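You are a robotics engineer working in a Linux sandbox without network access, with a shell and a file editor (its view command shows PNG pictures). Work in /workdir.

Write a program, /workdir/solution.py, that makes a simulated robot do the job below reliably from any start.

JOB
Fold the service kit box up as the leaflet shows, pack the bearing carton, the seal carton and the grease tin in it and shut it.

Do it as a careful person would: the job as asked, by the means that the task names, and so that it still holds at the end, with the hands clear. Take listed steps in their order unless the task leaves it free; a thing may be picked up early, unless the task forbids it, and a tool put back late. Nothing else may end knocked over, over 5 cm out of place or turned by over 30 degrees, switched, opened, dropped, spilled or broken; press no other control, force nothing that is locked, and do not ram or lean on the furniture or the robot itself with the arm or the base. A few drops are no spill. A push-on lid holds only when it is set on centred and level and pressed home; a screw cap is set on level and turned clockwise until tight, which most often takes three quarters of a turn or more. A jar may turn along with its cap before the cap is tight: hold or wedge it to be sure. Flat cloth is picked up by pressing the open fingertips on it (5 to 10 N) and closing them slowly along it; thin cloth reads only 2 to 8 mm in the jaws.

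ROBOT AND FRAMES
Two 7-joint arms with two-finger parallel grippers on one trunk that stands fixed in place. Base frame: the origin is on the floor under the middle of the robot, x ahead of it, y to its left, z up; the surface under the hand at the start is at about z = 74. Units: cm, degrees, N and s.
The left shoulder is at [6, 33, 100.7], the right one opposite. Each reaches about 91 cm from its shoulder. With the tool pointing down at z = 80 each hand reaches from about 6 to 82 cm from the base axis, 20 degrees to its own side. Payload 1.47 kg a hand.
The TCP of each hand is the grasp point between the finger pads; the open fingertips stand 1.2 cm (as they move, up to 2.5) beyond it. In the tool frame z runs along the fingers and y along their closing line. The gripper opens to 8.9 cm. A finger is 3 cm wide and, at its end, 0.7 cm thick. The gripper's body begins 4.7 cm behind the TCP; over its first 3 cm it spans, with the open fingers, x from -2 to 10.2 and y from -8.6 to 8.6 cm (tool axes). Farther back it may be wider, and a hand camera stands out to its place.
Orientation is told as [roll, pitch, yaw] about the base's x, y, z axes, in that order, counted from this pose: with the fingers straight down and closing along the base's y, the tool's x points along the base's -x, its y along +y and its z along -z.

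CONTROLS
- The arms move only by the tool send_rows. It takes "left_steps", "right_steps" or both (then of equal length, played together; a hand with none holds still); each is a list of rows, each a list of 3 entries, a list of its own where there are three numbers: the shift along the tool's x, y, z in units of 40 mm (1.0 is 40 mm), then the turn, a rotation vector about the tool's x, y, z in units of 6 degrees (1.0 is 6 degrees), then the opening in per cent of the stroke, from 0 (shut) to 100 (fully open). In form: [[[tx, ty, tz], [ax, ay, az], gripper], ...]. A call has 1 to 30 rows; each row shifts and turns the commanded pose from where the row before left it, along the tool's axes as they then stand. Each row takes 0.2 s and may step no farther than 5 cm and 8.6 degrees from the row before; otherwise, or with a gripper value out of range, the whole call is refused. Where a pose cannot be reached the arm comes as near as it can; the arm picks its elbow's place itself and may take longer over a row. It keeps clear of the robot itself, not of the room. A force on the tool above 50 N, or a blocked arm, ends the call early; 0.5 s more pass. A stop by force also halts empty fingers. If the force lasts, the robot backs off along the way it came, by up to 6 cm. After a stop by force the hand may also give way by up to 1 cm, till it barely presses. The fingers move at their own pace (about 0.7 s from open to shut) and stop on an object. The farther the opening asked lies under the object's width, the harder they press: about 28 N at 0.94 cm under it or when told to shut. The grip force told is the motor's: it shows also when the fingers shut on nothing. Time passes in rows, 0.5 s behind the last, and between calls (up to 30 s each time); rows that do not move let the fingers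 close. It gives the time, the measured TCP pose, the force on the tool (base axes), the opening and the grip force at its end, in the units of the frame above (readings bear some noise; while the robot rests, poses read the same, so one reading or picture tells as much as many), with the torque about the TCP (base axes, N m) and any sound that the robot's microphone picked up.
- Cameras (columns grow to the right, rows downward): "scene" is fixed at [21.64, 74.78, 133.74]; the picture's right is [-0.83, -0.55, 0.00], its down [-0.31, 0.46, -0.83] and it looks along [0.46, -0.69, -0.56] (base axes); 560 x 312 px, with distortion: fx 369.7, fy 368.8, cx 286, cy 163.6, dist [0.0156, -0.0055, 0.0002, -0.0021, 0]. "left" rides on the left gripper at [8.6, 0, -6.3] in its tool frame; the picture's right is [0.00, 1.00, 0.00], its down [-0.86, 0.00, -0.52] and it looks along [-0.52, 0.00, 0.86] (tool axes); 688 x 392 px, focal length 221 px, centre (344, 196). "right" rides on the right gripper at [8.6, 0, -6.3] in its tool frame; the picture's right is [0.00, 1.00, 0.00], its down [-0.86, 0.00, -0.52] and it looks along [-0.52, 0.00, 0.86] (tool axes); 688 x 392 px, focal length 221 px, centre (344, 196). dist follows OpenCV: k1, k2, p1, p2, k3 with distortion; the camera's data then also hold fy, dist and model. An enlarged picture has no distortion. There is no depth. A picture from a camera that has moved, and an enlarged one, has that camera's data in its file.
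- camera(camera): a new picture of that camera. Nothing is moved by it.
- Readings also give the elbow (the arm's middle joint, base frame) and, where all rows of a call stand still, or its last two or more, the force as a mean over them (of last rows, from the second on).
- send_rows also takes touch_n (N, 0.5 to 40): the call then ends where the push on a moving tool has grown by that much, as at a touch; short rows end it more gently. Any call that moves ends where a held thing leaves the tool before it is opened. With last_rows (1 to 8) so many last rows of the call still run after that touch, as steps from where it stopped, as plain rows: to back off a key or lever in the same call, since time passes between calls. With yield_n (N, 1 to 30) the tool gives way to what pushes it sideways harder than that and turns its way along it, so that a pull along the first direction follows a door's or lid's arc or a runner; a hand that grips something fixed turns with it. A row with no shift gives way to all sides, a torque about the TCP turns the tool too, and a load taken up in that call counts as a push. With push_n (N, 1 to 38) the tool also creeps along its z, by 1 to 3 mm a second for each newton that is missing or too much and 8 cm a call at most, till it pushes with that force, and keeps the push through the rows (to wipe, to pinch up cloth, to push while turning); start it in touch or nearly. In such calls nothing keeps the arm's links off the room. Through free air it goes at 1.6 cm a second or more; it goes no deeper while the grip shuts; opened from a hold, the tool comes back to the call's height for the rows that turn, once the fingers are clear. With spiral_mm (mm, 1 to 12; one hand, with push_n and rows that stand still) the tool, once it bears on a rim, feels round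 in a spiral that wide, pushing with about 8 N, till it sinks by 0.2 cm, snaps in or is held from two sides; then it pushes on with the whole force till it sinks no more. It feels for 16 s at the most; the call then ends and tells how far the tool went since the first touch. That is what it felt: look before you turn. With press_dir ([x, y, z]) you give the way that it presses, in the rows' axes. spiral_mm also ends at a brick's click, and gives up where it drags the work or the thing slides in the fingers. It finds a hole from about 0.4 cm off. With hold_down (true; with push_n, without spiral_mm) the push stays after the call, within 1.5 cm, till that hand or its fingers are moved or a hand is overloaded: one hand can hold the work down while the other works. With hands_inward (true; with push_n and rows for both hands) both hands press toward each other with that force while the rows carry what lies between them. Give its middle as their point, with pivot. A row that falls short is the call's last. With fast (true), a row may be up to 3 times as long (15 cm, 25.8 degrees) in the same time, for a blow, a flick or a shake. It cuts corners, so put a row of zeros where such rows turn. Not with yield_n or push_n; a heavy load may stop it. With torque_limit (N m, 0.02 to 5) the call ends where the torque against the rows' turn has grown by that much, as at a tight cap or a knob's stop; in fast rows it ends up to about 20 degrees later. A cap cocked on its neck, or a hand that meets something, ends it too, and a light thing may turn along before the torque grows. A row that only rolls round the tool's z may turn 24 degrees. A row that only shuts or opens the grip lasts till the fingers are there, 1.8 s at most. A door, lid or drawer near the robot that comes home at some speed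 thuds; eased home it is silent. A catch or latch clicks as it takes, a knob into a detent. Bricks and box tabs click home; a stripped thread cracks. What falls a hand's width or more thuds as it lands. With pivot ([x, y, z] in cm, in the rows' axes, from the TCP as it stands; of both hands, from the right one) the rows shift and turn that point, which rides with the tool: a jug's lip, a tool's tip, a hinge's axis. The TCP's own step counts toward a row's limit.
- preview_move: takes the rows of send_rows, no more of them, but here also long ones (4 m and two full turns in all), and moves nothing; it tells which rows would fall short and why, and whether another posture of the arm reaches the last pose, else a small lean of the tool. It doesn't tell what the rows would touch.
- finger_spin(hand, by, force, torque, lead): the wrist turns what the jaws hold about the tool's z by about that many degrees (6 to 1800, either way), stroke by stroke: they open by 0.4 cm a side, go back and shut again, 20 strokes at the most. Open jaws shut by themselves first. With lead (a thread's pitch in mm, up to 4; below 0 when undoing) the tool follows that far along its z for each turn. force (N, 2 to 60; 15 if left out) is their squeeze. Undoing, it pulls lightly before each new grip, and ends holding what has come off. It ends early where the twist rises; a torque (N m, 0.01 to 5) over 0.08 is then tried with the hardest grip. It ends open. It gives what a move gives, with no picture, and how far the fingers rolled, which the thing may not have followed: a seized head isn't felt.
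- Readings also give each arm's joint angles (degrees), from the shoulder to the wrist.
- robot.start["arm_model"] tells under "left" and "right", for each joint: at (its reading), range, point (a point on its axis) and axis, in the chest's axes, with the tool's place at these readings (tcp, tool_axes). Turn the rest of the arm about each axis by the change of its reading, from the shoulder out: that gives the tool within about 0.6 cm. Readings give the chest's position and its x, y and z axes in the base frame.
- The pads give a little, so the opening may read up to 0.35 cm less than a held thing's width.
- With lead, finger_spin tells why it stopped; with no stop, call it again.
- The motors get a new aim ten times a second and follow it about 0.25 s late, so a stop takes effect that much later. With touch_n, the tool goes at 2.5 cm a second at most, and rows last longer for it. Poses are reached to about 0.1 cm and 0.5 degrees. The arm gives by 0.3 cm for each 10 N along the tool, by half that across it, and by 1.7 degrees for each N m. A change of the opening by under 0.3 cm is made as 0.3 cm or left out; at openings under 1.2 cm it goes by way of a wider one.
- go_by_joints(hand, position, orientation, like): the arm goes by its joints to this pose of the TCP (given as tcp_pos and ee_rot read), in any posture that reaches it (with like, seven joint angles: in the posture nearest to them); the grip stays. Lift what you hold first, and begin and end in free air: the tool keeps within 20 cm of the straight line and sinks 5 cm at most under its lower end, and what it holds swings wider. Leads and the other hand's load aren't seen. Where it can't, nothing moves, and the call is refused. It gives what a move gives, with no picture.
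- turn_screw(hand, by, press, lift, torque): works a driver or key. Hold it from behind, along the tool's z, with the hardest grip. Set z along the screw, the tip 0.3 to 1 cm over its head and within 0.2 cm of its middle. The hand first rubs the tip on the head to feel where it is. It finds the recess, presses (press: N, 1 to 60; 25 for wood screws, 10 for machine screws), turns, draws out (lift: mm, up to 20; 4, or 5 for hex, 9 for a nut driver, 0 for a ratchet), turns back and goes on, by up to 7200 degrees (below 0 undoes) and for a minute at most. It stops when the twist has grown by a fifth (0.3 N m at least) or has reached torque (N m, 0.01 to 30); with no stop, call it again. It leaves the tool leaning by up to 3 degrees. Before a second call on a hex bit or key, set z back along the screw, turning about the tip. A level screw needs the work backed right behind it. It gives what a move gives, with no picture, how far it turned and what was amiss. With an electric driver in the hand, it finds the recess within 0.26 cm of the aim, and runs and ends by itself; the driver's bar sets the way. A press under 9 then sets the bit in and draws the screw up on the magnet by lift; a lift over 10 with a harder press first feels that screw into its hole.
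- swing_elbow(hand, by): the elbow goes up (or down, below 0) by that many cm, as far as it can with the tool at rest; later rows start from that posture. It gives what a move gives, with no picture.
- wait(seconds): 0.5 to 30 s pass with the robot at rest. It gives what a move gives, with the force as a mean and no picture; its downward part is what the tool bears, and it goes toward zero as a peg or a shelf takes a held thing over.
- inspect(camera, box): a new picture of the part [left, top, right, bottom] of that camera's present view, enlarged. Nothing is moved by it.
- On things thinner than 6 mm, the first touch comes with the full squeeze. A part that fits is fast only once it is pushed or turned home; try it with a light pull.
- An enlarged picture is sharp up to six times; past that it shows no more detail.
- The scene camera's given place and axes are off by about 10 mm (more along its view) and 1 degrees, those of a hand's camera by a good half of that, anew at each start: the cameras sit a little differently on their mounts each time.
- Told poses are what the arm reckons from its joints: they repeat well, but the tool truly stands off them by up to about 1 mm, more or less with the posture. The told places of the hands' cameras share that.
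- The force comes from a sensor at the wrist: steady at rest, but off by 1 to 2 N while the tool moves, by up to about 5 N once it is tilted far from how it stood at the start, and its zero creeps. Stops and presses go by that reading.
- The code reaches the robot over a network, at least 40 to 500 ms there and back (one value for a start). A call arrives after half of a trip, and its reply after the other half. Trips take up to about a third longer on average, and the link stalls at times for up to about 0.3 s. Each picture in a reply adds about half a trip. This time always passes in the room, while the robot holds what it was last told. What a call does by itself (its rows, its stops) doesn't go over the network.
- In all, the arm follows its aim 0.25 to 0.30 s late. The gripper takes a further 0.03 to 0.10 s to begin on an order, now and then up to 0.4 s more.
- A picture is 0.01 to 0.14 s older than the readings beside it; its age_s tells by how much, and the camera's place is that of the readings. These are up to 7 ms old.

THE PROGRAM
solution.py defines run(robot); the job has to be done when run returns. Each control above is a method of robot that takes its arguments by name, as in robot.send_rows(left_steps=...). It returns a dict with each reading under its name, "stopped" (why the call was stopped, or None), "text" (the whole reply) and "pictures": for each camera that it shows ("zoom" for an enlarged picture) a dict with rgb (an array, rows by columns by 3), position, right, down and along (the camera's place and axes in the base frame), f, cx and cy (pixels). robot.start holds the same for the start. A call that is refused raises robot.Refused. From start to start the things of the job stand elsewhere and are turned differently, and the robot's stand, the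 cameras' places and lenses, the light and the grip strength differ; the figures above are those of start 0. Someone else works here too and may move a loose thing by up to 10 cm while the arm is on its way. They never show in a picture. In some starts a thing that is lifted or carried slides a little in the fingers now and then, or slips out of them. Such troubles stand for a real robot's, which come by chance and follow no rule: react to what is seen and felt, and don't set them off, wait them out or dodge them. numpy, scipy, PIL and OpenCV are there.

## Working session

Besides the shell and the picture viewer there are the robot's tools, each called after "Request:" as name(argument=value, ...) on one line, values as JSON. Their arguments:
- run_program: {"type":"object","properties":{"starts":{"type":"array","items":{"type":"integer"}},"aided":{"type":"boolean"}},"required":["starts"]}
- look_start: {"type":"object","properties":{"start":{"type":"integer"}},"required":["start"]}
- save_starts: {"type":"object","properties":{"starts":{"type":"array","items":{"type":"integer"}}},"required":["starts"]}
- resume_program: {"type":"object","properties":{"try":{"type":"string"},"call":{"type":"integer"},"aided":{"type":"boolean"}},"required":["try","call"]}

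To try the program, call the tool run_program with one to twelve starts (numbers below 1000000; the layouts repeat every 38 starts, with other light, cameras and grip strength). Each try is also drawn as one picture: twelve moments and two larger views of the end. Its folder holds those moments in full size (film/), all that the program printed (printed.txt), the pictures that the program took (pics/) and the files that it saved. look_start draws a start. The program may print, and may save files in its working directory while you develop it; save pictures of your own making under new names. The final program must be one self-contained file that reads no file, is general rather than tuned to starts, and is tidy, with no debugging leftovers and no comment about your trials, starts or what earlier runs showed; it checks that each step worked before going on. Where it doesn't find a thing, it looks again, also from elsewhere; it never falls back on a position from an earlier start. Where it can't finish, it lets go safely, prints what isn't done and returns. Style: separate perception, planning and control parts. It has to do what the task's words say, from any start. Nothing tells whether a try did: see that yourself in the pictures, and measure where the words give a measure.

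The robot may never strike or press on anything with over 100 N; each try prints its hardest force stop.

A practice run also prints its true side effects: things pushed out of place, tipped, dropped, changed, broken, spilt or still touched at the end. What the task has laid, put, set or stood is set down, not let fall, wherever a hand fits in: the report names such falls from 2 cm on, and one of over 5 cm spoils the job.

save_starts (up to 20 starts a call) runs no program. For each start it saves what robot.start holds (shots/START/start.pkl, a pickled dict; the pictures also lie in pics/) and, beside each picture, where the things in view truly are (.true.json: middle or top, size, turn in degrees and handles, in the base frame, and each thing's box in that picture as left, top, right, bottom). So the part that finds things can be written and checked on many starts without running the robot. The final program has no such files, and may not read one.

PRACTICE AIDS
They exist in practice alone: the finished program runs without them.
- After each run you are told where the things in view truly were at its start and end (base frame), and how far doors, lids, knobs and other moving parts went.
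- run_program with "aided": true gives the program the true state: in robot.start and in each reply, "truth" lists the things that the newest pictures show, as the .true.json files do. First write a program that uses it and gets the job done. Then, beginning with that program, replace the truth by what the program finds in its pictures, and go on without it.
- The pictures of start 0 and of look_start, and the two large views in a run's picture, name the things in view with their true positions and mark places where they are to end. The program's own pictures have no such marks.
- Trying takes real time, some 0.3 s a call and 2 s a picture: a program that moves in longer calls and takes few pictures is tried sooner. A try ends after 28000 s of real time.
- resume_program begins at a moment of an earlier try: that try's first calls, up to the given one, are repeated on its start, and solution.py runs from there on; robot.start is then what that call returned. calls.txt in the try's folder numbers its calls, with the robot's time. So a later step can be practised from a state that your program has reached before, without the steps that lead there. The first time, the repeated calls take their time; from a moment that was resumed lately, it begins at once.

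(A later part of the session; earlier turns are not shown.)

```bash
cd /workdir && cat src/g_job.py
```

```text
# ======================================================================
# The job: its steps, each checked and tried again
# ======================================================================

EFFORTS = (125, 0, 0), (138, 0, 0), (150, 0, 0), (150, 14, 3), (150, 28, 12), (150, 38, 28)
FRONT_SHAPES = [dict(zip(("front wall", "wall top", "inner wall"), angles))
                for angles in ((42, 0, 0), (36, 38, 0), (49, 45, 0), (50, 55, 20), (52, 57, 50), (52, 60, 80), (89, 80, 99))]


class Job(Hands):
    """Folding the box in the leaflet's order, packing it and shutting it."""

    def __init__(self, robot):
        super().__init__(robot)
        self.kept = 0.5
        self.locked = False

    def steps(self):
        return [("find the blank", self.survey),
                ("fold the sides up", self.fold_sides),
                ("fold the ears in", self.fold_ears),
                ("roll the front wall over and lock it", self.fold_front),
                ("fold the wings and the flap", self.fold_lid_parts),
                ("fold the back wall", self.fold_back),
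                ("pack the cartons and the tin", self.pack),
                ("shut the lid", self.shut)]

    def angle(self, name):
        return self.box.angles[name]

    def until(self, done, action, tries, what, scans=(), shapes=({},)):
        """Repeat an action until its result is seen; after trouble, free the hands and look anew."""
        for trial in range(tries):
            if done():
                return
            try:
                action(trial)
            except Trouble as trouble:
                print(f"{what}: {trouble}")
                self.stand_back()
                self.look(*scans, shapes=shapes)
        if not done():
            raise Trouble(f"{what} did not work")

    def stand_back(self):
        for arm in sorted(self.arms, key=lambda arm: bool(arm.duty)):
            arm.let_go()
            arm.rise(HOVER + 2)
        for arm in self.arms:
            self.park(arm)

    def square_up(self, slack=(2.0, 2.5, 6.0)):
        """Have the box at the work place, with none of the things in the way."""
        def goal():
            return self.bench.work_place(self.box.lid_side)

        def boxes():
            return [self.box] + [self.box.at(place) for place in self.bench.slide(self.box, goal())]

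        def in_the_way():
            swept = boxes()
            return [thing.kind for thing in self.eyes.things.values() if self.bench.in_the_way(thing.foot, swept)]

        def tidy(_):
            if in_the_way():
                self.transfer(in_the_way()[0], lambda thing, others: self.bench.free_spot(thing, others, boxes()))
                self.stand_back()
                self.look()
            else:
                self.stand_back()
                self.drag(goal())

        for kind in KINDS:
            if kind.name not in self.eyes.things:
                self.find(kind)
        self.until(lambda: (np.abs(self.box.place - goal()) < slack).all() and not in_the_way(), tidy, 12, "making room")

    # ------------------------------------------------------------------ the panels

    def break_crease(self, name):
        """New creases are too stiff to be lifted: pin the panel and turn the rest of the box about it."""
        front, back = self.front, self.back
        k = -1 if "near" in name else 1
        if name == "far side":
            self.hold(back, (11, 1.5, CARD), (0, 0.35), 30)
            self.heave(front)
            self.step_back(front, -16)
            back.let_go()
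        elif name == "near side":
            self.hold(back, (-11, 1.5, CARD), (0, 0.35), 30)
            self.pinch(front, lambda box, opening: astride_side(box, 1, -4, -20, opening))
            self.tip_over(front, name, 36)
        elif name == "front wall":
            self.hold(front, (2, -10, CARD), (0, -0.6), 30)
            self.pinch(back, lambda box, opening: astride_side(box, -1, 3, 30, opening))
            self.tip_over(back, name, 48)
        elif name == "back wall":
            self.hold(back, (-1, 10.2, CARD), (0, 0.8), 24, (1, 0))
            self.pinch(front, lambda box, opening: astride_side(box, -1, -4, -35, opening))
            self.tip_over(front, name, 60)
        elif name == "flap":
            self.hold(back, (0, 29, CARD), (0, 0.35), 24, (1, 0))
            self.pinch(front, lambda box, opening: astride_side(box, -1, 0, -20, opening))
            self.tip_over(front, name, 43)
        else:
            self.hold(back, (10.5 * k, 20, CARD), (0.12 * k, 0.3), 24)
            self.pinch(front, lambda box, opening: astride_front(box, -k, opening))
            self.tip_over(front, name, 37, 0.6)
        self.stand_back()
        self.look((name, -2, 42))

    def hold_for(self, name):
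        """Hold the box down with the hand that does not work on this panel; gives the one that does."""
        if "wing" in name or name == "flap":
            self.hold(self.front, (0, 15.5, CARD), (0, -0.45), 30)
            return self.back
        self.hold(self.back, (0, 4, CARD), (0, 0.4), 30)
        return self.front

    def look_after(self, arm, *scans):
        self.step_back(arm, -11 if arm is self.front else 32)
        self.look(*scans)

    def raise_panel(self, name):
        """Bring a panel from flat to the slant at which it rests once it has been upright."""
        def advance(trial):
            if self.angle(name) < (7 if trial < 3 else 12):
                self.break_crease(name)
                return
            arm = self.hold_for(name)
            self.lift(arm, name, (2 if name == "front wall" else 4.5) + 0.7 * trial)
            self.look_after(arm, (name, 2, 74))

        self.until(lambda: self.angle(name) > 30, advance, 8, f"raising the {name}", [(name, -2, 130)])

    def stand_up(self, name):
        """Overbend a panel, harder each time, till it rests upright."""
        self.raise_panel(name)
        if self.angle(name) < 70:
            self.kept = self.angle(name) / 90
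        first = int(np.interp(self.kept, (0.5, 0.53, 0.58, 0.63, 0.68), (4.5, 3.5, 2.5, 1.5, 0.5))) - ("wing" in name)
        efforts = list(EFFORTS[max(first, 0):])
        ears = [(ear, -56, 8) for ear, panel in PANELS.items() if panel.parent == name]

        def bend(_):
            arm = self.hold_for(name)
            self.overbend(arm, name, *efforts[0])
            efforts.pop(0)
            self.look_after(arm, (name, 34, 102), *ears)

        self.until(lambda: self.angle(name) > 88 or not efforts, bend, len(efforts) + 2, f"folding the {name}", [(name, -2, 130)])
        if self.angle(name) < 78:
            raise Trouble(f"the {name} does not stay up")

    def fold_sides(self):
        self.square_up((0.7 if self.bench.edge > 37 else 1.2, 2.0, 3.0))
        for name in ("far side", "near side"):
            self.stand_up(name)

    def fold_ears(self):
        self.stand_back()
        self.look()
        self.square_up()
        for k, e in product(SIDES, ENDS):
            self.tuck_ear(k, e, f"{SIDES[k]} {ENDS[e]} ear")

    def tuck_ear(self, k, e, name):
        """Fold an ear in. One that only points inward after three sweeps is left for its wall to push home."""
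        sweeps = []

        def sweep(trial):
            self.turn_ear(k, e, name, trial)
            sweeps.append(trial)

        self.until(lambda: self.angle(name) > (64 if len(sweeps) < 3 else 24), sweep, 5, f"folding the {name}",
                   [(f"{SIDES[k]} side", 58, 118)])

    def turn_ear(self, k, e, name, trial):
        arm = self.back if e > 0 else self.front
        holder = self.other(arm)
        self.pinch(holder, lambda box, opening: astride_side(box, k, -2.5 * e, -22 * e, opening, EAR_LEAN),
                   lambda box, opening: astride_side(box, k, -2.5 * e, -22 * e, opening, -1))
        self.eyes.expect({f"{SIDES[k]} side": 90 - EAR_LEAN})
        self.fold_ear(arm, k, e, min(82 / max(self.kept, 0.52) + 6 * trial, 168))
        for hand in (arm, holder):
            self.step_back(hand, 17 if hand is self.back else -17, 13)
        self.eyes.expect({name: 85})
        self.look((f"{SIDES[k]} side", 70, 118))
        self.eyes.measure_ear(name)

    def fold_front(self):
        self.stand_back()
        self.look()
        self.square_up()
        self.raise_panel("front wall")
        self.until(lambda: self.locked, self.roll_and_lock, 6, "locking the front wall", shapes=FRONT_SHAPES)
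        self.eyes.expect({name: 90 for name in PANELS if re.search("side|front|top|inner", name)}, fixed=True)

    def roll_and_lock(self, trial):
        def hooked():
            return self.angle("wall top") + self.angle("inner wall") > 26

        def standing():
            return self.angle("front wall") > 66

        self.square_up((4, 8, 15))
        arm = self.hold_for("front wall")
        if not standing() and (trial % 3 == 2 or not hooked()):
            self.hook_front(arm, 105 + 4 * trial)
            self.look_after(arm, ("wall top", 0, 80), ("front wall", 22, 62))
        if not standing():
            self.roll_front(self.hold_for("front wall"))
            self.eyes.expect({"wall top": 80, "inner wall": 98})
            self.look_after(arm, ("front wall", 30, 94))
        if standing():
            height = self.seat_front(arm)
            self.eyes.expect({"wall top": 90, "inner wall": 89})
            self.look_after(arm, ("front wall", 30, 94))
            self.locked = standing() and 3.6 < height < 4.2 and bool(self.rig.clicks or trial)
        if not self.locked:
            raise Trouble("it is not locked yet")

    def fold_lid_parts(self):
        self.stand_back()
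        self.look()
        self.square_up()
        for name in ("near wing", "far wing", "flap"):
            self.until(lambda: self.angle(name) > 7, lambda _: self.break_crease(name), 3, f"breaking the {name}",
                       [(name, -2, 42)])
        for name in ("near wing", "far wing"):
            self.stand_up(name)
        self.raise_panel("flap")

    def fold_back(self):
        self.stand_back()
        self.look()
        self.square_up()
        self.until(lambda: self.angle("back wall") > 12, lambda _: self.break_crease("back wall"), 3, "breaking the back wall",
                   [("back wall", -2, 42)])
        self.seat_front(self.front)
        self.stand_back()

    # ------------------------------------------------------------------ packing and shutting

    def packed(self, kind):
        thing = self.eyes.things[kind.name]
        return (outside(self.box.local(thing.corners()), ((-7.6, -6.9), (7.6, 7.7))) < 0).all()

    def pack(self):
        def put_in(_):
            kind = next(kind for kind in KINDS if not self.packed(kind))
            self.transfer(kind, lambda thing, others: self.box.point(*SLOTS[kind.name], CARD), self.box.place[2])
            self.stand_back()
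            self.step_back(self.front, -6, 20)
            self.look()
            for kind in KINDS:
                self.find(kind)

        self.until(lambda: all(map(self.packed, KINDS)), put_in, 9, "packing")

    def shut(self):
        heights = [99.0]

        def close(_):
            self.shut_lid()
            heights.append(self.press_lid_home())
            self.eyes.expect({"back wall": 90, "lid": 92, "flap": 87})
            self.stand_back()
            self.look(("lid", 0, 96), ("back wall", 30, 94))

        self.until(lambda: heights[-1] < 4.4 and self.angle("back wall") + self.angle("lid") > 165,
                   close, 3, "shutting the lid", [("back wall", -2, 94), ("lid", -2, 96)])


def run(robot):
    job = Job(robot)
    steps = job.steps()
    try:
        while steps:
            steps[0][1]()
            steps.pop(0)
        print("The box is folded, packed and shut.")
    except (Trouble, robot.Refused) as trouble:
        print(f"Stopped: {trouble}. Not done: {'; '.join(name for name, _ in steps)}.")
        for arm in job.arms:
            arm.let_go()
            arm.rise(HOVER + 2)
```

```bash
cd /workdir && cat src/f_skill.py
```

```text
# ======================================================================
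# Control: what the hands do to the box and the things
# ======================================================================

HOVER = TABLE + 12.0
SLIP = vec(0.1, 0.1, 1.5)


class Hands:
    """Both hands and their cameras. One hand works from the box's front end, the other from its lid end."""

    def __init__(self, robot):
        self.rig, self.eyes = Rig(robot), Eyes(robot)
        self.arms = list(self.rig.arms.values())
        self.front = self.back = self.bench = None

    @property
    def box(self):
        return self.eyes.box

    def other(self, arm):
        return self.front if arm is self.back else self.back

    # ------------------------------------------------------------------ looking

    def survey(self):
        """Find the blank, the things and the free table, from several places."""
        eyes = self.eyes
        pictures = list(eyes.pictures)
        for trial in range(3):
            if not eyes.find_blank(pictures):
                pictures = self.view_table(46 + 6 * trial, 22, (-1, 0))
                eyes.find_blank(pictures)
            self.back, self.front = self.arms[::self.box.lid_side]
            for height, turned in ((28, False), (18, True)):
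                for arm, v in ((self.front, -12), (self.back, 26)):
                    x, y, z = self.box.point(-5, v, height)
                    arm.travel(vec(np.clip(x, 36, 60), arm.side * max(arm.side * y, 8), z),
                               tool_axes(-UP, vec(0, arm.side, 0) if turned else vec(1, 0, 0)))
                pictures += eyes.take()
            if eyes.find_blank(pictures):
                break
            pictures = list(eyes.pictures)
        else:
            raise Trouble("the blank was not found")
        pictures += self.view_table(44, 36, (-1, 0))
        eyes.map_table(pictures)
        self.bench = Bench(eyes.clear, eyes.edge)

    def view_table(self, x, y, camera):
        """Pictures from high above both ends of the table."""
        for arm in self.arms:
            arm.let_go()
            arm.rise(TABLE + 28, STROKE)
            arm.travel(vec(x, arm.side * y, TABLE + 28), tool_axes(-UP, vec(camera[0], arm.side * camera[1], 0)))
        return self.eyes.take()

    def look(self, *scans, shapes=({},)):
        """See with the free hands where the box lies now; if that fails, look again from above its ends."""
        free = [arm for arm in self.arms if not arm.way_out]
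        for height in (None, 20, 28):
            for arm in free if height else ():
                self.park(arm, height)
            self.eyes.take([arm.hand for arm in free])
            if self.eyes.follow_box(scans, shapes):
                return
        raise Trouble("the box does not look as it should")

    def find(self, kind):
        """Where a thing lies now; if the newest pictures do not show it, look from elsewhere."""
        found = find_thing(kind, self.eyes.pictures)
        for view in ((44, 36, (-1, 0)), (46, 16, (0, 1)), (58, 30, (1, 0)), (58, 20, (-1, 0))):
            found = found or find_thing(kind, self.view_table(*view))
        if not found:
            raise Trouble(f"the {kind.name} was not found")
        self.eyes.things[kind.name] = found
        return found

    # ------------------------------------------------------------------ getting there

    def park(self, arm, height=20):
        """Wait beyond the hand's own end of the box, looking at it."""
        e = 1 if arm is self.back else -1
        spot = vec(np.clip(self.box.origin[0], 38, 56), arm.side * max(24, arm.side * self.box.point(0, 6 + 26 * e)[1]), TABLE + height)
        arm.let_go()
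        if np.linalg.norm(arm.aim[0] - spot) > 3 or arm.aim[1][1, 0] * arm.side < 0.95:
            arm.rise(HOVER + 2, STROKE)
            arm.travel(spot, tool_axes(-UP, vec(0, arm.side, 0)))

    def step_back(self, arm, v, height=15):
        """Draw a hand back over the middle line of the box, without turning it."""
        arm.let_go(6)
        lifted = vec(*arm.aim[0][:2], max(arm.aim[0][2], TABLE + 10))
        arm.follow([(lifted, arm.aim[1])] + between((lifted, arm.aim[1]), (self.box.point(0, v, height), arm.aim[1], 0.0)))

    def approach(self, arm, pose_at, height=HOVER):
        """Bring a hand over a pose at the box. Unless the box is held, look once more: it may have moved."""
        arm.let_go()
        for looks_left in (2, 1, 0):
            position, axes, opening = pose_at(self.box)
            arm.rise(height, opening)
            arm.travel(vec(*position[:2], max(position[2] + 5, height)), axes, position)
            if looks_left and not self.other(arm).way_out:
                self.look()
            if arm.over(pose_at(self.box)):
                break
        return pose_at(self.box)

    def hold(self, arm, spot, lean, newtons, camera=None):
        """Pin the card down at a spot with the shut fingertips."""
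        if arm.duty == spot and arm.force[2] > newtons / 2:
            return
        self.park(self.other(arm))
        pose = self.approach(arm, lambda box: pressing(box, spot, lean, camera or (0, np.sign(lean[1]))))
        arm.sweep(arm.line(raised(pose, 0.7), 5))
        arm.touch(-UP * 1.6)
        arm.press_down(newtons, self.box.point(*spot))
        arm.duty = spot
        self.look()

    def pinch(self, arm, pose_at, upright_at=None):
        """Take a wall between the fingers. pose_at(box, opening) gives the pose."""
        pose = self.approach(arm, lambda box: pose_at(box, 4.0), TABLE + 10)
        arm.sweep(arm.line(raised(pose, 3.5), 3) + between(raised(pose, 3.5), pose, rows=4))
        arm.way_out = [(upright_at or pose_at)(self.box, opening) for opening in (0.0, 0.0, 0.0, 1.0, 2.5, 4.0, 4.0)]
        arm.follow(arm.line(pose_at(self.box, 0.0), 6))
        if not 0.1 < arm.width < 1.5:
            raise Trouble("the wall is not between the fingers")

    # ------------------------------------------------------------------ moving the blank

    def drag(self, goal):
        """Slide the box over the table under the fingertips of both hands."""
        u = np.clip(self.bench.edge + 4 - min(self.box.point(0, v)[0] for v in (-3, 20)), -5, 0)
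        grips = {self.front: ((u, -3, CARD), (0, -0.25), (0, -1)), self.back: ((u, 20, CARD), (0, 0.25), (0, 1))}
        for looks_left in (1, 0):
            for arm in sorted(grips, key=lambda arm: arm.side * (arm.aim[0][1] - self.box.point(*grips[arm][0])[1])):
                position, axes, _ = pressing(self.box, *grips[arm])
                arm.rise(HOVER, 0.0)
                arm.travel(vec(*position[:2], HOVER), axes, position)
            if looks_left:
                self.look()
            if all(arm.over(pressing(self.box, *grip)) for arm, grip in grips.items()):
                break
        box = self.box
        for arm, grip in grips.items():
            arm.sweep(arm.line(raised(pressing(box, *grip), 0.7), 4))
            arm.touch(-UP * 1.6)
        pressed = {arm: arm.loaded(arm.pose, 9 * UP, box.point(*grip[0])) for arm, grip in grips.items()}
        boxes = [box] * 2 + [box.at(place) for place in self.bench.slide(box, goal + np.clip(goal - box.place, -SLIP, SLIP))]

        def riding(pose, to):
            rotation = to.axes @ box.axes.T
            return (to.origin + rotation @ (pose[0] - box.origin), rotation @ pose[1]) + tuple(pose[2:])

        stopped = self.rig.together({arm: [riding(pressed[arm], to) for to in boxes] for arm in grips})
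        for arm in grips:
            arm.way_out = [raised(arm.aim, 0.5), raised(arm.aim, 1.0)]
            arm.let_go(12)
        if not stopped:
            self.eyes.box = box.at(goal)
        self.look()

    # ------------------------------------------------------------------ breaking a crease

    def heave(self, arm, push=9.0, end=45.0, tilt=4.0, opening=5.0, dip=0.08):
        """With the far side pinned, lever the whole blank up by its near edge, held by friction."""
        def crease_at(box):
            return Crease(box.point(SIDE_U, 0), box.direction(1, 0), box.direction(0, -1), 2 * SIDE_U + WALL)

        def finger(q):
            return crease.grip(q, -tilt, opening, -opening / 2)

        def arc(angle, give):
            along, across = vec(cos(angle), -sin(angle)), vec(sin(angle), cos(angle))
            q = crease.on(angle, length, CARD / 2 - corner - 0.01) + give * along - (0, dip * (angle == 0))
            return arm.loaded(finger(q), -crease.direction(push * along + 1.2 * min(1, angle / 12) * across), crease.point(q))

        def pushing(angle):
            return (unloaded - arm.force) @ crease.direction((cos(angle), -sin(angle)))

        crease, corner = crease_at(self.box), TIP_THICKNESS * sin(tilt)
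        length = crease.length
        self.approach(arm, lambda box: finger((-length - 0.5, 0)))
        arm.sweep(arm.line(finger((-length - 0.5, corner + 1)), 4))
        unloaded = arm.force
        arm.sweep(arm.line(finger((-length - 0.5, corner - 0.1)), 4))
        crease.origin[2] = arm.tip[2] - arm.width / 2 * sin(tilt) - corner
        for s in np.arange(-0.3, 1.0, 0.2):
            arm.sweep(arm.line(finger((s - length, corner - dip)), 2))
            if pushing(0) > 3:
                break
        crease.origin += crease.inward * (crease.section(arm.tip)[0] - arm.width / 2 * cos(tilt) + length)
        give = 0.0
        for _ in range(4):
            arm.sweep(arm.line(arc(0, give), 4))
            if abs(push - pushing(0)) < 1:
                break
            give += np.clip((push - pushing(0)) * 0.05, -0.3, 0.3)
        angles = np.r_[0, 1.5, 4, 7, 10, 13, 16, 20, np.arange(25, end, 5), end]
        for start, stop in zip(angles, angles[1:]):
            arm.sweep([arc(angle, give) for angle in np.linspace(start, stop, 7)[1:]])
            if pushing(stop) < 0.3:
                arm.shift(-crease.inward * 2.5 + UP * 2, 3)
                return
            give += np.clip((push - pushing(stop)) * 0.04, -0.15, 0.15)
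        way = [arc(angle, give * angle / end) for angle in np.linspace(end, 8, 24)[1:]]
        arm.follow(way + between(way[-1], (way[-1][0] - crease.inward * 2.5, way[-1][1]), rows=6))

    def tip_over(self, arm, name, degrees, lift=0.0):
        """With a panel pinned by the other hand, turn the pinched box about that panel's crease."""
        panel, start = PANELS[name], arm.aim
        centre, axis = self.box.point(*panel.hinge), np.cross(UP, self.box.direction(*panel.outward))

        def arc(first, last):
            return [raised(swung(start, centre, axis, angle), lift * sin(angle))
                    for angle in np.linspace(first, last, int(abs(last - first) / 2.2) + 2)[1:]]

        arm.follow(arc(0, degrees))
        reached = np.degrees(np.linalg.norm(rotvec(start[1].T @ arm.aim[1])))
        self.other(arm).let_go()
        arm.follow(arc(reached, 0))
        arm.let_go(7)

    # ------------------------------------------------------------------ folding

    def lift(self, arm, name, newtons, tilt=15.0, opening=7.0):
        """Raise a panel whose edge already stands off the table upright, on a slanted fingertip."""
        crease = crease_of(self.box, name)
        length, face = crease.length, vec(-sin(tilt), cos(tilt))
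        rest = max(self.box.angles[name], np.degrees(0.6 / length))

        def finger(q):
            return crease.grip(q, -tilt, opening, -opening / 2)

        depth = min(1.0, (crease.on(rest, length)[1] - TIP_THICKNESS * sin(tilt) - 0.05) / cos(tilt))
        start = crease.on(rest, length) - face * depth - (0.7, 0)
        self.approach(arm, lambda box: finger(start))
        way = arm.line(finger(start + (0, 1.5)), 4) + between(finger(start + (0, 1.5)), finger(start), rows=3)
        for angle in np.r_[rest, rest, np.arange(rest + 3, 90, 4), 90]:
            late = np.clip((angle - 45) / (45 - tilt), 0, 1)
            slope = (tilt + 14) * (1 - late) + (90 - angle) * late
            force = newtons * min(1, (angle - rest + 1) / 12) / sin(slope + angle) * (1 + 0.15 * late)
            q = (crease.on(angle, length) - face * (depth * (1 - late) + 0.8 * late) if angle < 90 - tilt
                 else crease.on(angle, length - 0.8))
            way.append(arm.loaded(finger(q), -force * crease.direction((cos(slope), sin(slope))), crease.point(q)))
        arm.follow(way)
        arm.shift(-crease.inward * 3 + UP * 1.5, 3)

    def overbend(self, arm, name, peak, newtons=0.0, seconds=0.0):
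        """Fold a raised panel inward past upright, and if asked press it flat for a while."""
        crease, rest = crease_of(self.box, name), min(self.box.angles[name], 85)
        top = crease.length - 0.6
        start = crease.prod(crease.on(rest, top) - (1.0, 0))
        self.approach(arm, lambda box: start, TABLE + 8)
        way = [crease.prod(crease.on(angle, np.interp(angle, (110, 150), (top, top - 0.2))))
               for angle in np.r_[np.arange(rest, peak, 8), peak]]
        arm.sweep(arm.line(start, 4) + way)
        for _ in range(8):
            felt = arm.force[2]
            if not newtons or felt > newtons - 2:
                break
            there = vec(*way[-1][0][:2], arm.pose[0][2] - 0.25 * (felt < 12)), way[-1][1]
            arm.follow(arm.line(arm.loaded(there, min(newtons, felt + 14) * UP, arm.tip), 4))
        if seconds:
            self.rig.call("wait", seconds=seconds)
        arm.follow(arm.line(way[-1], 3) + way[::-1] + [start, raised(start, 3)])

    def fold_ear(self, arm, k, e, peak, start=-55, back_to=60):
        """Sweep an ear inward from outside while the other hand has its side."""
        first = self.approach(arm, lambda box: behind_ear(box, k, e, start, 1.2), TABLE + 10)
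        arm.sweep(arm.line(raised(first, 3), 3) + between(raised(first, 3), first, rows=4))
        arm.follow([behind_ear(self.box, k, e, angle) for angle in np.r_[np.arange(start, peak, 8), peak]])
        last = behind_ear(self.box, k, e, back_to)
        arm.follow([behind_ear(self.box, k, e, angle) for angle in np.arange(peak, back_to, -10)]
                   + [raised(last, z) for z in (0, 1, 2, 3, 4)])

    def hook_front(self, arm, degrees):
        """Push the front wall upright and bend its upper part over the ears."""
        crease, rest = crease_of(self.box, "front wall"), self.box.angles["front wall"]
        start = crease.prod(crease.on(rest, 7.3) - (1.2, 0))
        self.approach(arm, lambda box: start)
        way = [crease.prod(crease.on(angle, 7.3)) for angle in np.r_[np.arange(rest, 90, 8), 90]]
        for angle in np.r_[np.arange(8, degrees, 8), degrees]:
            q = vec(0, WALL) + crease.on(90 + angle, 3.6)
            way.append(arm.loaded(crease.prod(q), -5 * crease.direction((cos(angle), -sin(angle))), crease.point(q)))
        arm.follow(arm.line(start, 4) + way)
        arm.follow(way[-2::-2] + [start, raised(start, 3)])

    def roll_front(self, arm):
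        """Hold the front wall up with one finger and roll the inner wall down inside with the other."""
        crease, angles = crease_of(self.box, "front wall"), self.box.angles
        rest, bent = angles["front wall"], np.clip(angles["wall top"] + angles["inner wall"] - 10, 25, 80)
        wide = 8.6 * vec(cos(58), sin(58))

        def inner(total):
            top = min(90, bent + 10 + (total - bent - 10) * 0.7)
            return vec(0, WALL) + WALL_TOP * vec(sin(top), cos(top)) + crease.on(90 + total, 3.0)

        outer = crease.on(rest, 3.2) - (1.0, 0)
        start = crease.span(outer, outer + wide)
        back = (start[0] - 7 * start[1][:, 2],) + start[1:]
        self.approach(arm, lambda box: back)
        raising = [crease.span(crease.on(angle, 3.2), crease.on(angle, 3.2) + wide) for angle in np.linspace(rest, 86, 9)]
        outer = crease.on(85, 3.2)
        stages = [arm.line(back, 4) + between(back, start, rows=6) + raising,
                  [crease.span(outer, point) for point in np.linspace(outer + wide, inner(bent), 14)],
                  [crease.span((-0.15, min(np.interp(total, (bent, 90, 130), (3.3, 2.0, 1.6)), inner(total)[1])), inner(total))
                   for total in np.arange(bent, 136, 5)]]
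        for s, z in ((3.2, 1.3), (2.9, 0.55), (2.4, 0.5), (2.0, 0.65), (1.6, 0.8), (1.2, 0.85), (0.8, 0.85), (0.3, 0.85)):
            stages.append(between(stages[-1][-1], crease.span((-0.1, z), (s, z)), rows=3))
        stopped = any(arm.follow(stage) for stage in stages)
        arm.follow([arm.aim + (arm.opening + 1,)] * 3 if stopped else
                   [crease.span((outer, 0.6), (s, 0.6)) for outer, s in ((-0.3, 1.3),) * 3 + ((-1.5, 2.5),) * 3])
        arm.shift(-6 * arm.aim[1][:, 2])
        if stopped:
            raise Trouble("the front wall jammed")

    def seat_front(self, arm):
        """Press on the rolled wall till its tabs are in their slots; gives the height of its top."""
        crease = crease_of(self.box, "front wall")
        arm.sweep(arm.line(self.approach(arm, lambda box: crease.grip((0.6, 4.8))), 4))
        for z in np.arange(4.2, 2.6, -0.2):
            arm.follow(arm.line(crease.grip((0.6, z)), 2))
            if arm.force[2] > 27:
                break
        height = arm.tip[2] - TABLE
        arm.shift(UP * 6, 4)
        return height

    # ------------------------------------------------------------------ moving the things

    def reach_for(self, kind, goal_at, goal_yaw):
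        """Bring a hand over a thing and see that it still lies there; gives the hand and its plan."""
        thing, still = self.find(kind), False
        others = [other for name, other in self.eyes.things.items() if name != kind.name]
        for _ in range(4):
            arm, carry = plan_transfer(self.arms, self.bench, self.box, thing, others, goal_at(thing, others), goal_yaw)
            if arm.side * self.other(arm).aim[0][1] > -20:
                self.park(self.other(arm))
            position, axes = carry.pose(thing.foot)
            arm.rise(HOVER + 5, STROKE)
            arm.travel(position + UP * CARRY_HOVER, axes, position)
            seen = find_thing(kind, self.eyes.take([arm.hand]))
            if still and not seen:
                return arm, carry
            before, thing = thing, self.find(kind)
            still = np.linalg.norm((thing.foot - before.foot)[:2]) < 1.5
            if still and seen:
                carry.yaw += 0 if kind.round else wrap(thing.yaw - carry.yaw, 90)
                return arm, carry
        raise Trouble(f"the {kind.name} keeps moving")

    def transfer(self, kind, goal_at, goal_yaw=None):
        """Carry a thing low over the table to a goal and set it down there, unless it is lost on the way."""
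        def held():
            return abs(arm.width - kind.width) < 0.45

        arm, carry = self.reach_for(kind, goal_at, goal_yaw)
        foot = self.eyes.things[kind.name].foot
        foot = vec(*foot[:2], TABLE + CARD * (outside(self.box.local(foot), BLANK) < -2))
        if np.linalg.norm(foot - carry.goal) < 0.8:
            return
        grab = carry.pose(foot)
        arm.sweep(arm.line(raised(grab, 3) + (kind.width + 2,), 4))
        if not arm.follow(arm.line(raised(grab, 0.1), 8), touch_n=6.0):
            arm.follow([grab + (kind.width - 0.6,)] * 5)
        if held():
            way = [raised(grab, z) for z in np.linspace(0.3, carry.way[0][2] - foot[2], 4)] + carry.route()
            arm.follow(way + way[-1:] + between(way[-1], carry.pose(carry.goal + UP * 1.3, 1), rows=4), heed_grip=True)
        if held():
            arm.touch(-UP * (arm.tip[2] - TABLE - TIP_HALF_WIDTH * abs(sin(carry.lean)) - 0.05), 2.5, 0.2)
        arm.follow([arm.aim + (max(arm.width, kind.width) + 0.9,)] * 4)
        arm.shift(UP * CARRY_HOVER, 5)
        self.eyes.take([arm.hand])
        self.find(kind)

    # ------------------------------------------------------------------ shutting

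    def shut_lid(self):
        """Bring the lid over, tuck its flap in behind the front wall and press it down."""
        front, back = self.front, self.back
        self.park(back)
        rim = 0, -8.3, 4.1
        pose = self.approach(front, lambda box: tips_at(box.point(*rim), leaning(box, (0, -0.3), (0, -1)), 0.0, -0.9))
        front.sweep(front.line(raised(pose, 0.7), 4))
        front.touch(-UP * 1.5)
        front.press_down(22, self.box.point(*rim))
        box = self.box
        wall, lid = box.angles["back wall"], max(box.angles["lid"], 0)

        def on_lid(angle):
            return behind_lid(box, 91, angle, 5, 25)

        def flap_pusher(v):
            return tips_at(box.point(0, v, 4.4), leaning(box, (0, 0), (0, -1)), 0.0, -TIP_HALF_WIDTH)

        first = behind_lid(box, wall, lid, 14, 55, 1.5)
        out = (first[0] - 5 * first[1][:, 2] + box.direction(0, 3),) + first[1:]
        back.rise(HOVER, 0.0)
        back.travel(*raised(out, 5)[:2])
        way = back.line(out) + between(out, first)
        way += [behind_lid(box, angle, lid, np.interp(angle, (40, 90), (14, 10)), 55) for angle in np.linspace(wall, 90, 20)]
        way += between(way[-1], behind_lid(box, 90, lid, 5, 55), rows=6)
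        way += [behind_lid(box, 93, angle - 3, 5, np.interp(angle, (0, 60), (55, 25))) for angle in np.linspace(lid, 60, 20)]
        back.sweep(way)
        back.way_out = [raised(on_lid(60), 3)]
        front.let_go(0.1)
        front.shift(box.direction(0, -3.5))
        front.sweep(front.line(flap_pusher(-10.5)))
        back.sweep([on_lid(angle) for angle in np.linspace(60, 75, 6)])
        front.sweep(front.line(flap_pusher(-7.0), 14))
        front.way_out = [raised(flap_pusher(-10), 1)]
        angle, v = 75, -7.0
        while back.tip[2] - TABLE > 5.2:
            if back.force[2] < 16 and angle < 105:
                angle += 4
                back.sweep([on_lid(angle)] * 3)
            elif v < -6.0:
                v, angle = v + 0.3, 77
                back.sweep([on_lid(angle)] * 3)
                front.sweep(front.line(flap_pusher(v), 3))
            else:
                raise Trouble("the flap does not go in")
        front.let_go(5)
        for angle in range(90, 112, 4):
            back.follow([on_lid(angle)] * 3)
            if back.force[2] > 12:
                break
        back.way_out = []
        back.shift(UP * 1.5, 6)

    def press_lid_home(self):
        """Press on the lid over its flap; gives the height at which it stands there."""
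        arm = self.back
        self.step_back(self.front, -30, 18)
        pose = pressing(self.box, (0, -5, 6.5), (0, 0.3), (0, -1))
        arm.sweep(arm.line(pose, 5))
        arm.touch(-UP * 3.6, 8.0)
        height = arm.tip[2] - TABLE - TIP_HALF_WIDTH * abs(pose[1][2, 0])
        arm.shift(UP * 1.5, 4)
        return height
```

```bash
cd /workdir && cat src/b_arm.py src/e_plan.py
```

```text
# ======================================================================
# Control: the arms
# ======================================================================

class Rig:
    """The robot with its latest readings and its two arms."""

    def __init__(self, robot):
        self.robot = robot
        self.reading = dict(robot.start)
        self.clicks = 0
        self.arms = {hand: Arm(self, hand) for hand in HANDS}

    def call(self, control, **arguments):
        reply = getattr(self.robot, control)(**arguments)
        self.reading.update(reply)
        self.clicks += sum(line.count("click") for line in re.findall(r"heard:.*", reply["text"]))
        for hand, arm in self.arms.items():
            if f"({hand} hand)" in (reply["stopped"] or "") and hand + "_steps" not in arguments:
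                arm.aim = arm.pose
        return reply

    def together(self, ways):
        """Play one way of equal length for each arm; gives why it stopped early, or None."""
        for first in range(0, len(next(iter(ways.values()))), 30):
            parts = {arm: way[first:first + 30] for arm, way in ways.items()}
            stopped = self.call("send_rows", **{arm.hand + "_steps": arm.rows(part) for arm, part in parts.items()})["stopped"]
            for arm, part in parts.items():
                arm.aim = arm.pose if stopped else tuple(part[-1][:2])
            if stopped:
                return stopped
        return None


class Arm:
    """One arm. It keeps the pose last asked for, since rows count from there."""

    def __init__(self, rig, hand):
        self.rig, self.hand = rig, hand
        start = rig.reading
        self.side = 1.0 if hand == "left" else -1.0
        self.model = Kinematics(start["arm_model"][hand], np.array(start["chest position"]), start["chest axes"])
        self.aim = self.pose
        self.opening = min(self.width, STROKE)
        self.way_out = []
        self.duty = None

    def read(self, name):
        return np.array(self.rig.reading[f"{self.hand}_{name}"], float)

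    @property
    def pose(self):
        return self.read("tcp_pos"), Rotation.from_euler("xyz", self.read("ee_rot"), degrees=True).as_matrix() @ TOOL_DOWN

    @property
    def force(self):
        return self.read("contact_force")

    @property
    def width(self):
        return float(self.read("width"))

    @property
    def tip(self):
        position, axes = self.pose
        return position + axes[:, 2] * tip_length(self.width)

    def over(self, pose):
        return np.linalg.norm((pose[0] - self.aim[0])[:2]) < 2.5

    def rows(self, way):
        (p, a), opening, rows = self.aim, self.opening, []
        for q, b, *rest in way:
            opening = rest[0] if rest else opening
            rows.append([(a.T @ (q - p) / 4).tolist(), (np.degrees(rotvec(a.T @ b)) / 6).tolist(),
                         float(np.clip(100 * opening / STROKE, 0, 100))])
            p, a = q, b
        return rows

    def follow(self, way, heed_grip=False, **options):
        """Play a list of (position, axes[, opening]); gives why it stopped early, or None.

        Card that leaves the fingers ends the way only with heed_grip."""
        way = [pose for start, end in zip([self.aim] + way, way) for pose in between(start, end, 4.5, 8.4)]
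        while way:
            part, way = way[:30], way[30:]
            rows = self.rows(part)
            reply = self.rig.call("send_rows", **{self.hand + "_steps": rows}, **options)
            stopped = reply["stopped"]
            if not stopped:
                self.aim, self.opening = tuple(part[-1][:2]), rows[-1][2] * STROKE / 100
                if "short by" in reply["text"] and np.linalg.norm(self.pose[0] - self.aim[0]) > 1.5:
                    self.aim = self.pose
                    return "out of reach"
                continue
            found = re.search(r"in row (\d+)", stopped)
            row = min(int(found.group(1)), len(part)) - 1 if found else len(part) - 1
            self.opening = rows[row][2] * STROKE / 100
            before, after = (self.aim if row == 0 else part[row - 1]), part[row]
            line = after[0] - before[0]
            if "row's line" in stopped and line @ line > 1e-8:
                share = (self.pose[0] - before[0]) @ line / (line @ line)
                spin = rotvec(before[1].T @ after[1]) * np.clip(share, 0, 1)
                self.aim = before[0] + line * share, before[1] @ spun(spin)
            else:
                self.aim = self.pose
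            if heed_grip or "left the tool" not in stopped:
                return stopped
            rest = part[row + 1:] or part[-1:]
            way = between(self.aim, rest[0], 4.5, 8.4) + rest[1:] + way
        return None

    def sweep(self, way, **options):
        """Play a way that has to run to its end."""
        stopped = self.follow(way, **options)
        if stopped:
            raise Trouble(f"the {self.hand} hand was stopped: {stopped}")

    def line(self, pose, rows=1, step=3.0):
        return between(self.aim, pose, step, rows=rows)

    def shift(self, by, rows=1, step=3.0, **options):
        return self.follow(self.line((self.aim[0] + by, self.aim[1]), rows, step), **options)

    def rise(self, z, opening=None):
        """Go straight up to this height, if below it."""
        opening = self.opening if opening is None else opening
        if self.aim[0][2] < z - 0.5 or abs(opening - self.opening) > 0.3:
            self.follow(self.line((vec(*self.aim[0][:2], max(z, self.aim[0][2])), self.aim[1], opening), 2))

    def travel(self, position, axes, work=None):
        """Go through free air to a pose, in the plain posture that suits the place of the work there."""
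        postures = (self.model.posture(place, axes) for place in (work, position) if place is not None)
        posture = next((posture for posture in postures if posture is not None), None)
        if posture is None:
            raise Trouble(f"the {self.hand} hand cannot reach {np.round(position, 1)}")
        angles = Rotation.from_matrix(axes @ TOOL_DOWN).as_euler("xyz", degrees=True)
        try:
            self.rig.call("go_by_joints", hand=self.hand, position=position.tolist(),
                          orientation=angles.tolist(), like=posture.tolist())
        except self.rig.robot.Refused:
            self.follow(self.line((position, axes)))
        if np.linalg.norm(self.pose[0] - position) > 0.6:
            self.aim = self.pose
            raise Trouble(f"the {self.hand} hand did not get to {np.round(position, 1)}")
        self.aim = position, axes

    def loaded(self, pose, force, point):
        """What to ask for so that the tool stands at a pose while a force bears on a point of it."""
        shift, spin = self.model.give(self.read("joint angles"), force, np.cross(point - pose[0], force) / 100)
        return (pose[0] - shift, spun(-spin) @ pose[1]) + tuple(pose[2:])

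    def touch(self, by, newtons=3.0, step=0.3):
        """Move until something is felt; tells whether it was."""
        return self.shift(by, step=step, touch_n=newtons) is not None

    def press_down(self, newtons, point):
        """From a touch, press straight down and keep the force while the other hand works."""
        pose = self.pose
        goal = self.loaded(pose, newtons * UP, point)
        self.way_out = between(goal, pose, rows=4) + [raised(pose, z) for z in (0.3, 0.6)]
        self.follow(self.line(goal, 4))
        way = unit(goal[0] - pose[0])
        self.rig.call("send_rows", **{self.hand + "_steps": self.rows([self.aim] * 2)},
                      push_n=-newtons * way[2], hold_down=True, press_dir=(self.aim[1].T @ way).tolist())

    def let_go(self, rise=9.0):
        """Undo a press or a pinch the way it was put on, so that nothing is dragged, and rise."""
        way, self.way_out, self.duty = self.way_out, [], None
        if way:
            if self.follow(way + between(way[-1], raised(way[-1], rise), rows=4)):
                self.shift(UP * rise, 4)
            self.aim = self.pose


# ======================================================================
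# Planning: tool poses at the box
# ======================================================================

class Crease:
    """A cross-section through a level crease: s runs inward from it and z up from the table."""

    def __init__(self, origin, inward, camera, length):
        self.origin, self.inward, self.camera, self.length = origin, inward, camera, length

    def direction(self, q):
        return self.inward * q[0] + UP * q[1]

    def point(self, q):
        return self.origin + self.direction(q)

    def section(self, point):
        return vec((point - self.origin) @ self.inward, point[2] - self.origin[2])

    @staticmethod
    def on(angle, radius, out=CARD / 2):
        """A point on the outer face of the panel when it is folded by this angle."""
        return vec(-radius * cos(angle) - out * sin(angle), CARD / 2 + radius * sin(angle) - out * cos(angle))

    def grip(self, q, tilt=0.0, opening=0.0, offset=0.0):
        """The pose with the point that lies offset cm inward along the line of the fingertips at q."""
        axes = tool_axes(-self.inward * sin(tilt) - UP * cos(tilt), self.camera)
        return tips_at(self.point(np.array(q) - offset * vec(cos(tilt), -sin(tilt))), axes, opening)

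    def prod(self, q):
        """The pose with the inner corner of the shut fingertips at q."""
        return self.grip(q, offset=TIP_THICKNESS)

    def span(self, outer, inner):
        """The pose with one fingertip at each of two points."""
        gap = np.array(inner) - outer
        return self.grip(outer, -np.degrees(np.arctan2(gap[1], gap[0])), np.linalg.norm(gap), -np.linalg.norm(gap) / 2)


def crease_of(box, name):
    """The cross-section in which a panel is raised, with the camera on the working hand's side."""
    panel = PANELS[name]
    along, camera, length = {"side": ((0, -3), (0, -1), WALL), "wing": ((0, 22), (0, 1), WING_DEPTH),
                             "wall": ((0, 0), (1, 0), 8.15), "flap": ((0, 0), (1, 0), FLAP_DEPTH)}[name.split()[-1]]
    return Crease(box.point(*(panel.hinge[:2] + along)), -box.direction(*panel.outward), box.direction(*camera), length)


def leaning(box, lean, camera):
    """Tool axes with the wrist leaning by (u, v) for each cm of height and the camera toward (u, v)."""
    return tool_axes(-UP - box.direction(*lean), box.direction(*camera))


def pressing(box, spot, lean, camera):
    """The pose in which the lowest corner of the shut fingertips stands on a spot.

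    Close to the robot the hand leans outward, since a straight wrist cannot press evenly."""
    axes = leaning(box, (max(lean[0], np.interp(box.point(*spot)[0], (39, 48), (0.13, -0.12))), lean[1]), camera)
    return tips_at(box.point(*spot), axes, 0.0, -TIP_HALF_WIDTH * np.sign(axes[2, 0]) * (abs(axes[2, 0]) > 0.02))


def astride_side(box, k, v, lean, opening, outward=0.0):
    """The pose for pinching a side, leaning by degrees toward +v; outward tilts it with the side."""
    axes = leaning(box, (0, np.tan(np.radians(lean))), (0, np.sign(lean)))
    pose = tips_at(box.point(k * SIDE_U, v, 1.5 + TIP_HALF_WIDTH * abs(sin(lean))), axes, opening)
    return tilted_with_side(box, k, pose, outward)


def tilted_with_side(box, k, pose, degrees):
    return swung(pose, box.point(k * SIDE_U, 0, CARD / 2), np.cross(UP, box.direction(k, 0)), degrees)


def astride_front(box, k, opening):
    """The pose for pinching the front wall at one end, leaning toward that end."""
    return tips_at(box.point(6 * k, -EAR_V, 2.1), leaning(box, (0.36 * k, 0), (1, 0)), opening)


def behind_ear(box, k, e, angle, gap=0.0):
    """The pose with one finger's back on an ear at this angle; past 90 the other finger backs the side."""
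    hinge, axes = vec(k * SIDE_U, e * EAR_V), leaning(box, (0, 0), (0, e))
    along, outer = vec(-k * sin(angle), e * cos(angle)), vec(k * cos(angle), e * sin(angle))
    finger = hinge + 2.7 * along + outer * (CARD / 2 + gap + np.abs(outer) @ (TIP_THICKNESS / 2, TIP_HALF_WIDTH))
    face = finger[0] + k * TIP_THICKNESS / 2
    if angle > 90:
        opening = max(k * (hinge[0] - face) + CARD / 2 + np.interp(angle, (95, 125), (1.5, 0.05)) + gap, 0.3)
    else:
        opening = np.interp(angle, (0, 50), (1.5, 4.05 + gap))
    middle = box.point(face + k * opening / 2, finger[1], 2.3)
    return tips_at(tilted_with_side(box, k, (middle, axes), EAR_LEAN)[0],
                   tilted_with_side(box, k, (middle, axes), np.interp(angle, (60, 120), (0, EAR_LEAN)))[1], opening)


def behind_lid(box, wall, lid, radius, lean, gap=0.0):
    """The pose with the shut fingertips on the outside of the lid, radius cm from its crease."""
    along, outer = vec(0, cos(wall + lid), sin(wall + lid)), vec(0, sin(wall + lid), -cos(wall + lid))
    crease = vec(0, FRONT_V + WALL * cos(wall), CARD / 2 + WALL * sin(wall))
    axes = leaning(box, (0, np.tan(np.radians(lean))), (0, -1))
    stand_off = CARD / 2 + gap + TIP_HALF_WIDTH * abs(axes[:, 0] @ box.direction(*outer))
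    return tips_at(box.point(*(crease + radius * along + stand_off * outer)), axes)


# ======================================================================
# Planning: the work place, and ways for the blank and the things
# ======================================================================

EAR_LEAN = 7.0
SLOTS = {"bearing carton": (-3.3, -2.1), "seal carton": (3.6, -2.1), "grease tin": (0.0, 4.3)}
BLANK = (-13.0, -16.6), (13.0, 30.3)
WORK_ZONE = (-19.0, -28.0), (19.0, 39.0)
LID_ZONE = (-14.5, 5.0), (14.5, 36.0)
LOW_CARRY, WALL_CARRY, CARRY_HOVER = 2.6, 4.75, 12.0


def outside(points, zone):
    """How far points lie outside a rectangular zone; below zero inside it."""
    low, high = np.array(zone)
    beyond = np.maximum(low - points[..., :len(low)], points[..., :len(low)] - high)
    return np.linalg.norm(np.maximum(beyond, 0), axis=-1) + np.minimum(beyond.max(-1), 0)


class Bench:
    """The free room on the table, and the plans that depend on it."""

    def __init__(self, clear, edge):
        self.edge = edge
        self.room = cv2.distanceTransform(np.uint8(clear), cv2.DIST_L2, 5) * Ground.CELL
        cells = Ground.CORNER + Ground.CELL * np.argwhere(cv2.dilate(np.uint8(clear), np.ones((3, 3))) > clear)
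        self.fence = cells[(cells[:, 0] > edge + 25) & (np.abs(cells[:, 1]) < 52)]

    def room_at(self, points):
        return self.room[tuple(Ground.cells(points).T)]

    def work_place(self, lid_side):
        """Where the blank is folded: square to the robot, between both arms and clear of the leaflet."""
        ahead = self.fence[np.abs(self.fence[:, 1] - 2 * lid_side) < 24, 0]
        return vec(max(min(52.5, ahead.min(initial=99) - 21), self.edge + 14.8), -5.5 * lid_side, 0)

    def slide(self, box, goal):
        """Places on the way to the goal that keep the blank off the leaflet and on the table."""
        def way(pull, share):
            middle = box.place + (goal - box.place) * share + vec(pull, 0, 0)
            return [*np.linspace(box.place, middle, 9)[1:], *np.linspace(middle, goal, 13)[1:]]

        def cost(places):
            boxes = [box.at(place) for place in places]
            gap = min(outside(b.local(np.c_[self.fence, self.fence[:, :1]]), BLANK).min(initial=9) for b in boxes)
            nearest = min(b.point(u, v)[0] for b in boxes for u, v in ((-5, -3), (-5, 20)))
            return -10 * min(gap, 3) + 10 * max(self.edge + 2 - nearest, 0) + np.abs(np.diff(places, axis=0)[:, 0]).sum() / 10

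        return min((way(pull, share) for pull in (0, -3, -6)
                    for share in ((0.4, 0.4, 0.4), (0.8, 0, 0), (0, 0, 0.8), (0.8, 0, 0.8))), key=cost)

    def in_the_way(self, points, boxes):
        """Which points lie in the work zone of the last box or in the sweep of the others."""
        return np.any([outside(boxes[-1].local(points), WORK_ZONE) < 0]
                      + [outside(box.local(points), BLANK) < 4.5 for box in boxes], axis=0)

    def free_spot(self, thing, others, boxes):
        """A near and handy spot to which a thing can be put aside."""
        spots = np.array([(x, y, TABLE) for x in range(30, 67, 2) for y in range(-54, 55, 2)], float)
        good = self.room_at(spots) > 6.5
        for shift in (vec(0, 2.5, 0), vec(0, -2.5, 0), vec(2.5, 0, 0), vec(-2.5, 0, 0)):
            good &= ~self.in_the_way(spots + shift, boxes)
        for other in others:
            good &= np.linalg.norm(spots - other.foot, axis=1) > 10.5
        if not good.any():
            raise Trouble(f"there is no room to put the {thing.kind.name} aside")
        spots = spots[good]
        return spots[(np.linalg.norm(spots - thing.foot, axis=1) + 3 * np.maximum(36 - spots[:, 0], 0)).argmin()]

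    def carry_ways(self, box, start, end):
        """The best ways for a thing's foot, with their costs: low over the table, round the raised lid, else over it."""
        vias = [[], [vec(end[0], start[1], TABLE)]]
        for u in (15, -15, 19, -19):
            vias += [[box.point(u, 4.5)], [box.point(u, 36.5), box.point(u, 4.5)]]
        ways = []
        for via in vias:
            stops = [start, *via, end]
            points = np.vstack([np.linspace(a, b, int(np.linalg.norm(b - a) / 2.5) + 2) for a, b in zip(stops, stops[1:])])
            local, far = box.local(points), np.linalg.norm(points - start, axis=1) > 6
            near_walls = outside(local, BLANK if box.angles["back wall"] < 8 else ((-9.5, -8.5), (9.5, 9))) < 8
            points[:, 2] = TABLE + np.where(near_walls & (box.angles["far side"] > 8), WALL_CARRY, LOW_CARRY)
            over_lid = box.angles["back wall"] >= 8 and (outside(local, LID_ZONE) < 0).any()
            if over_lid:
                points[:, 2] = TABLE + 7 + 19 * sin(box.angles["back wall"])
            tight = np.maximum(4.5 - self.room_at(points[far]), 0).max(initial=0)
            close = max(34 - points[far, 0].min(initial=99), 0)
            ways.append((len(points) / 40 + 8 * over_lid + 0.3 * tight + 0.1 * close, points))
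        return sorted(ways, key=lambda way: way[0])[:4]

    def obstacles(self, box, others):
        frames = box.frames()
        clouds = [flat @ frames[name][0].T + frames[name][1] for name, (flat, _) in RIMS.items()]
        clouds = [cloud[cloud[:, 2] > TABLE + 0.6] for cloud in clouds]
        clouds += [np.c_[self.fence + (0.6 * z, 0), np.full(len(self.fence), TABLE + z)] for z in (1, 6, 11, 16)]
        for other in others:
            top = other.corners()[len(other.corners()) // 2:]
            clouds += [top + (np.roll(top, 1, 0) - top) * share for share in (0, 0.25, 0.5, 0.75)]
        return np.vstack(clouds)


class Carry:
    """A way of taking a thing: held low by its sides, with the hand leaning about its closing line."""

    def __init__(self, width, yaw, end_yaw, lean, way, goal):
        self.width, self.yaw, self.end_yaw, self.lean, self.way, self.goal = width, yaw, end_yaw, lean, way, goal
        self.axes = tool_axes(vec(-sin(lean), 0, -cos(lean)), vec(1, 0, 0))

    def pose(self, foot, share=0.0):
        """The pose with the thing's foot at a place and this share of the turn made."""
        axes = turn(UP, self.yaw + share * wrap(self.end_yaw - self.yaw)) @ self.axes
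        across = np.clip(self.lean / 35, -1.1, 1.1)
        return tips_at(foot + UP * (0.25 + (TIP_HALF_WIDTH - abs(across)) * abs(sin(self.lean))), axes, self.width, across)[:2]

    def route(self):
        shares = np.interp(range(len(self.way)), (1, np.clip(len(self.way) - 1, 2, 8)), (0, 1))
        return [self.pose(point, share) for point, share in zip(self.way, shares)] + [self.pose(self.way[-1], 1)]

    def poses(self, foot):
        """All that the hand goes through, from over the thing to over the goal."""
        grab, release = self.pose(foot), self.pose(self.goal, 1)
        return [raised(grab, CARRY_HOVER), grab, *self.route()[1:-1:2], release, raised(release, CARRY_HOVER)]

    def crowding(self, poses, obstacles):
        """How much room the hand lacks at the start, at the goal and on the way."""
        rooms = (hand_clearance(poses[1], self.width + 2, obstacles), hand_clearance(poses[-2], self.width + 0.9, obstacles),
                 min(hand_clearance(raised(pose, 0.6), self.width, obstacles) for pose in poses[2:-2]))
        return np.maximum(1.2 - np.array(rooms), 0).sum()


def hand_clearance(pose, opening, obstacles):
    """The least distance from the open hand to any of these points."""
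    local = (obstacles - pose[0]) @ pose[1]
    local = local[(np.abs(local[:, :2]) < 13).all(1)]
    local[:, 1] = np.abs(local[:, 1])
    parts = (((-1.5, opening / 2, -1), (1.5, opening / 2 + 1, 2.5)), ((-1.6, 0, -4.7), (1.6, opening / 2 + 3.2, -1)),
             ((-2, -1, -9), (10.2, 8.6, -4.7)), ((-5, -1, -25), (5, 5, -9)))
    return min(outside(local, part).min(initial=9) for part in parts)


def stretches(arm, poses):
    return np.array([np.linalg.norm(arm.model.reach(*pose)) for pose in poses])


def strain(arm, poses):
    """How near an arm comes to the ends of its joints in these poses."""
    stretch, postures = stretches(arm, poses), []
    for i in sorted({0, 1, stretch.argmin(), stretch.argmax(), len(poses) // 2, len(poses) - 2}):
        postures.append(arm.model.posture(*poses[i]))
        if postures[-1] is None:
            return np.inf
    elbow, wrist, roll = np.array(postures)[:, [3, 5, 6]].T
    return (max(np.abs(roll).max() - 140, 0) / 10 + 20 * (np.ptp(roll) > 220) + max(15 - wrist.min(), 0) / 10
            + max(elbow.max() - 166, 0) / 5 + max(40 - elbow.min(), 0) / 4)


def plan_transfer(arms, bench, box, thing, others, goal, goal_yaw):
    """Choose the hand and the way of taking a thing to a goal; goal_yaw lines its sides up there."""
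    obstacles, options = bench.obstacles(box, others), []
    yaws = np.arange(0, 360, 30) if thing.kind.round else thing.yaw + np.arange(0, 360, 90)
    leans = (0, 10, -10, 18, -20) + (-30, -40, -50) * int(thing.foot[0] > 68)
    for (cost, way), yaw, lean in product(bench.carry_ways(box, thing.foot, goal), yaws[np.abs(wrap(yaws)) < 140], leans):
        for swing in (0,) if goal_yaw is None else (goal_yaw - yaw) % 90 - vec(0, 90):
            carry = Carry(thing.kind.width, yaw, yaw + swing, lean, way, goal)
            poses = carry.poses(thing.foot)
            awkward = abs(lean) / 60 + (abs(wrap(yaw)) + abs(wrap(yaw + swing)) + 2 * abs(swing)) / 600
            for arm in arms:
                stretch, crossing = stretches(arm, poses).max(), max(-arm.side * thing.foot[1] - 5, 0)
                if stretch < 72.5 and (crowding := carry.crowding(poses, obstacles)) < 5:
                    options.append((cost + awkward + crowding + max(stretch - 69, 0) / 2 + crossing / 5, arm, carry, poses))
    best, least = None, 15
    for cost, arm, carry, poses in sorted(options, key=lambda option: option[0])[:60]:
        if cost < least and (total := cost + strain(arm, poses)) < least:
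            best, least = (arm, carry), total
    if not best:
        raise Trouble(f"the {thing.kind.name} is out of reach")
    return best
```

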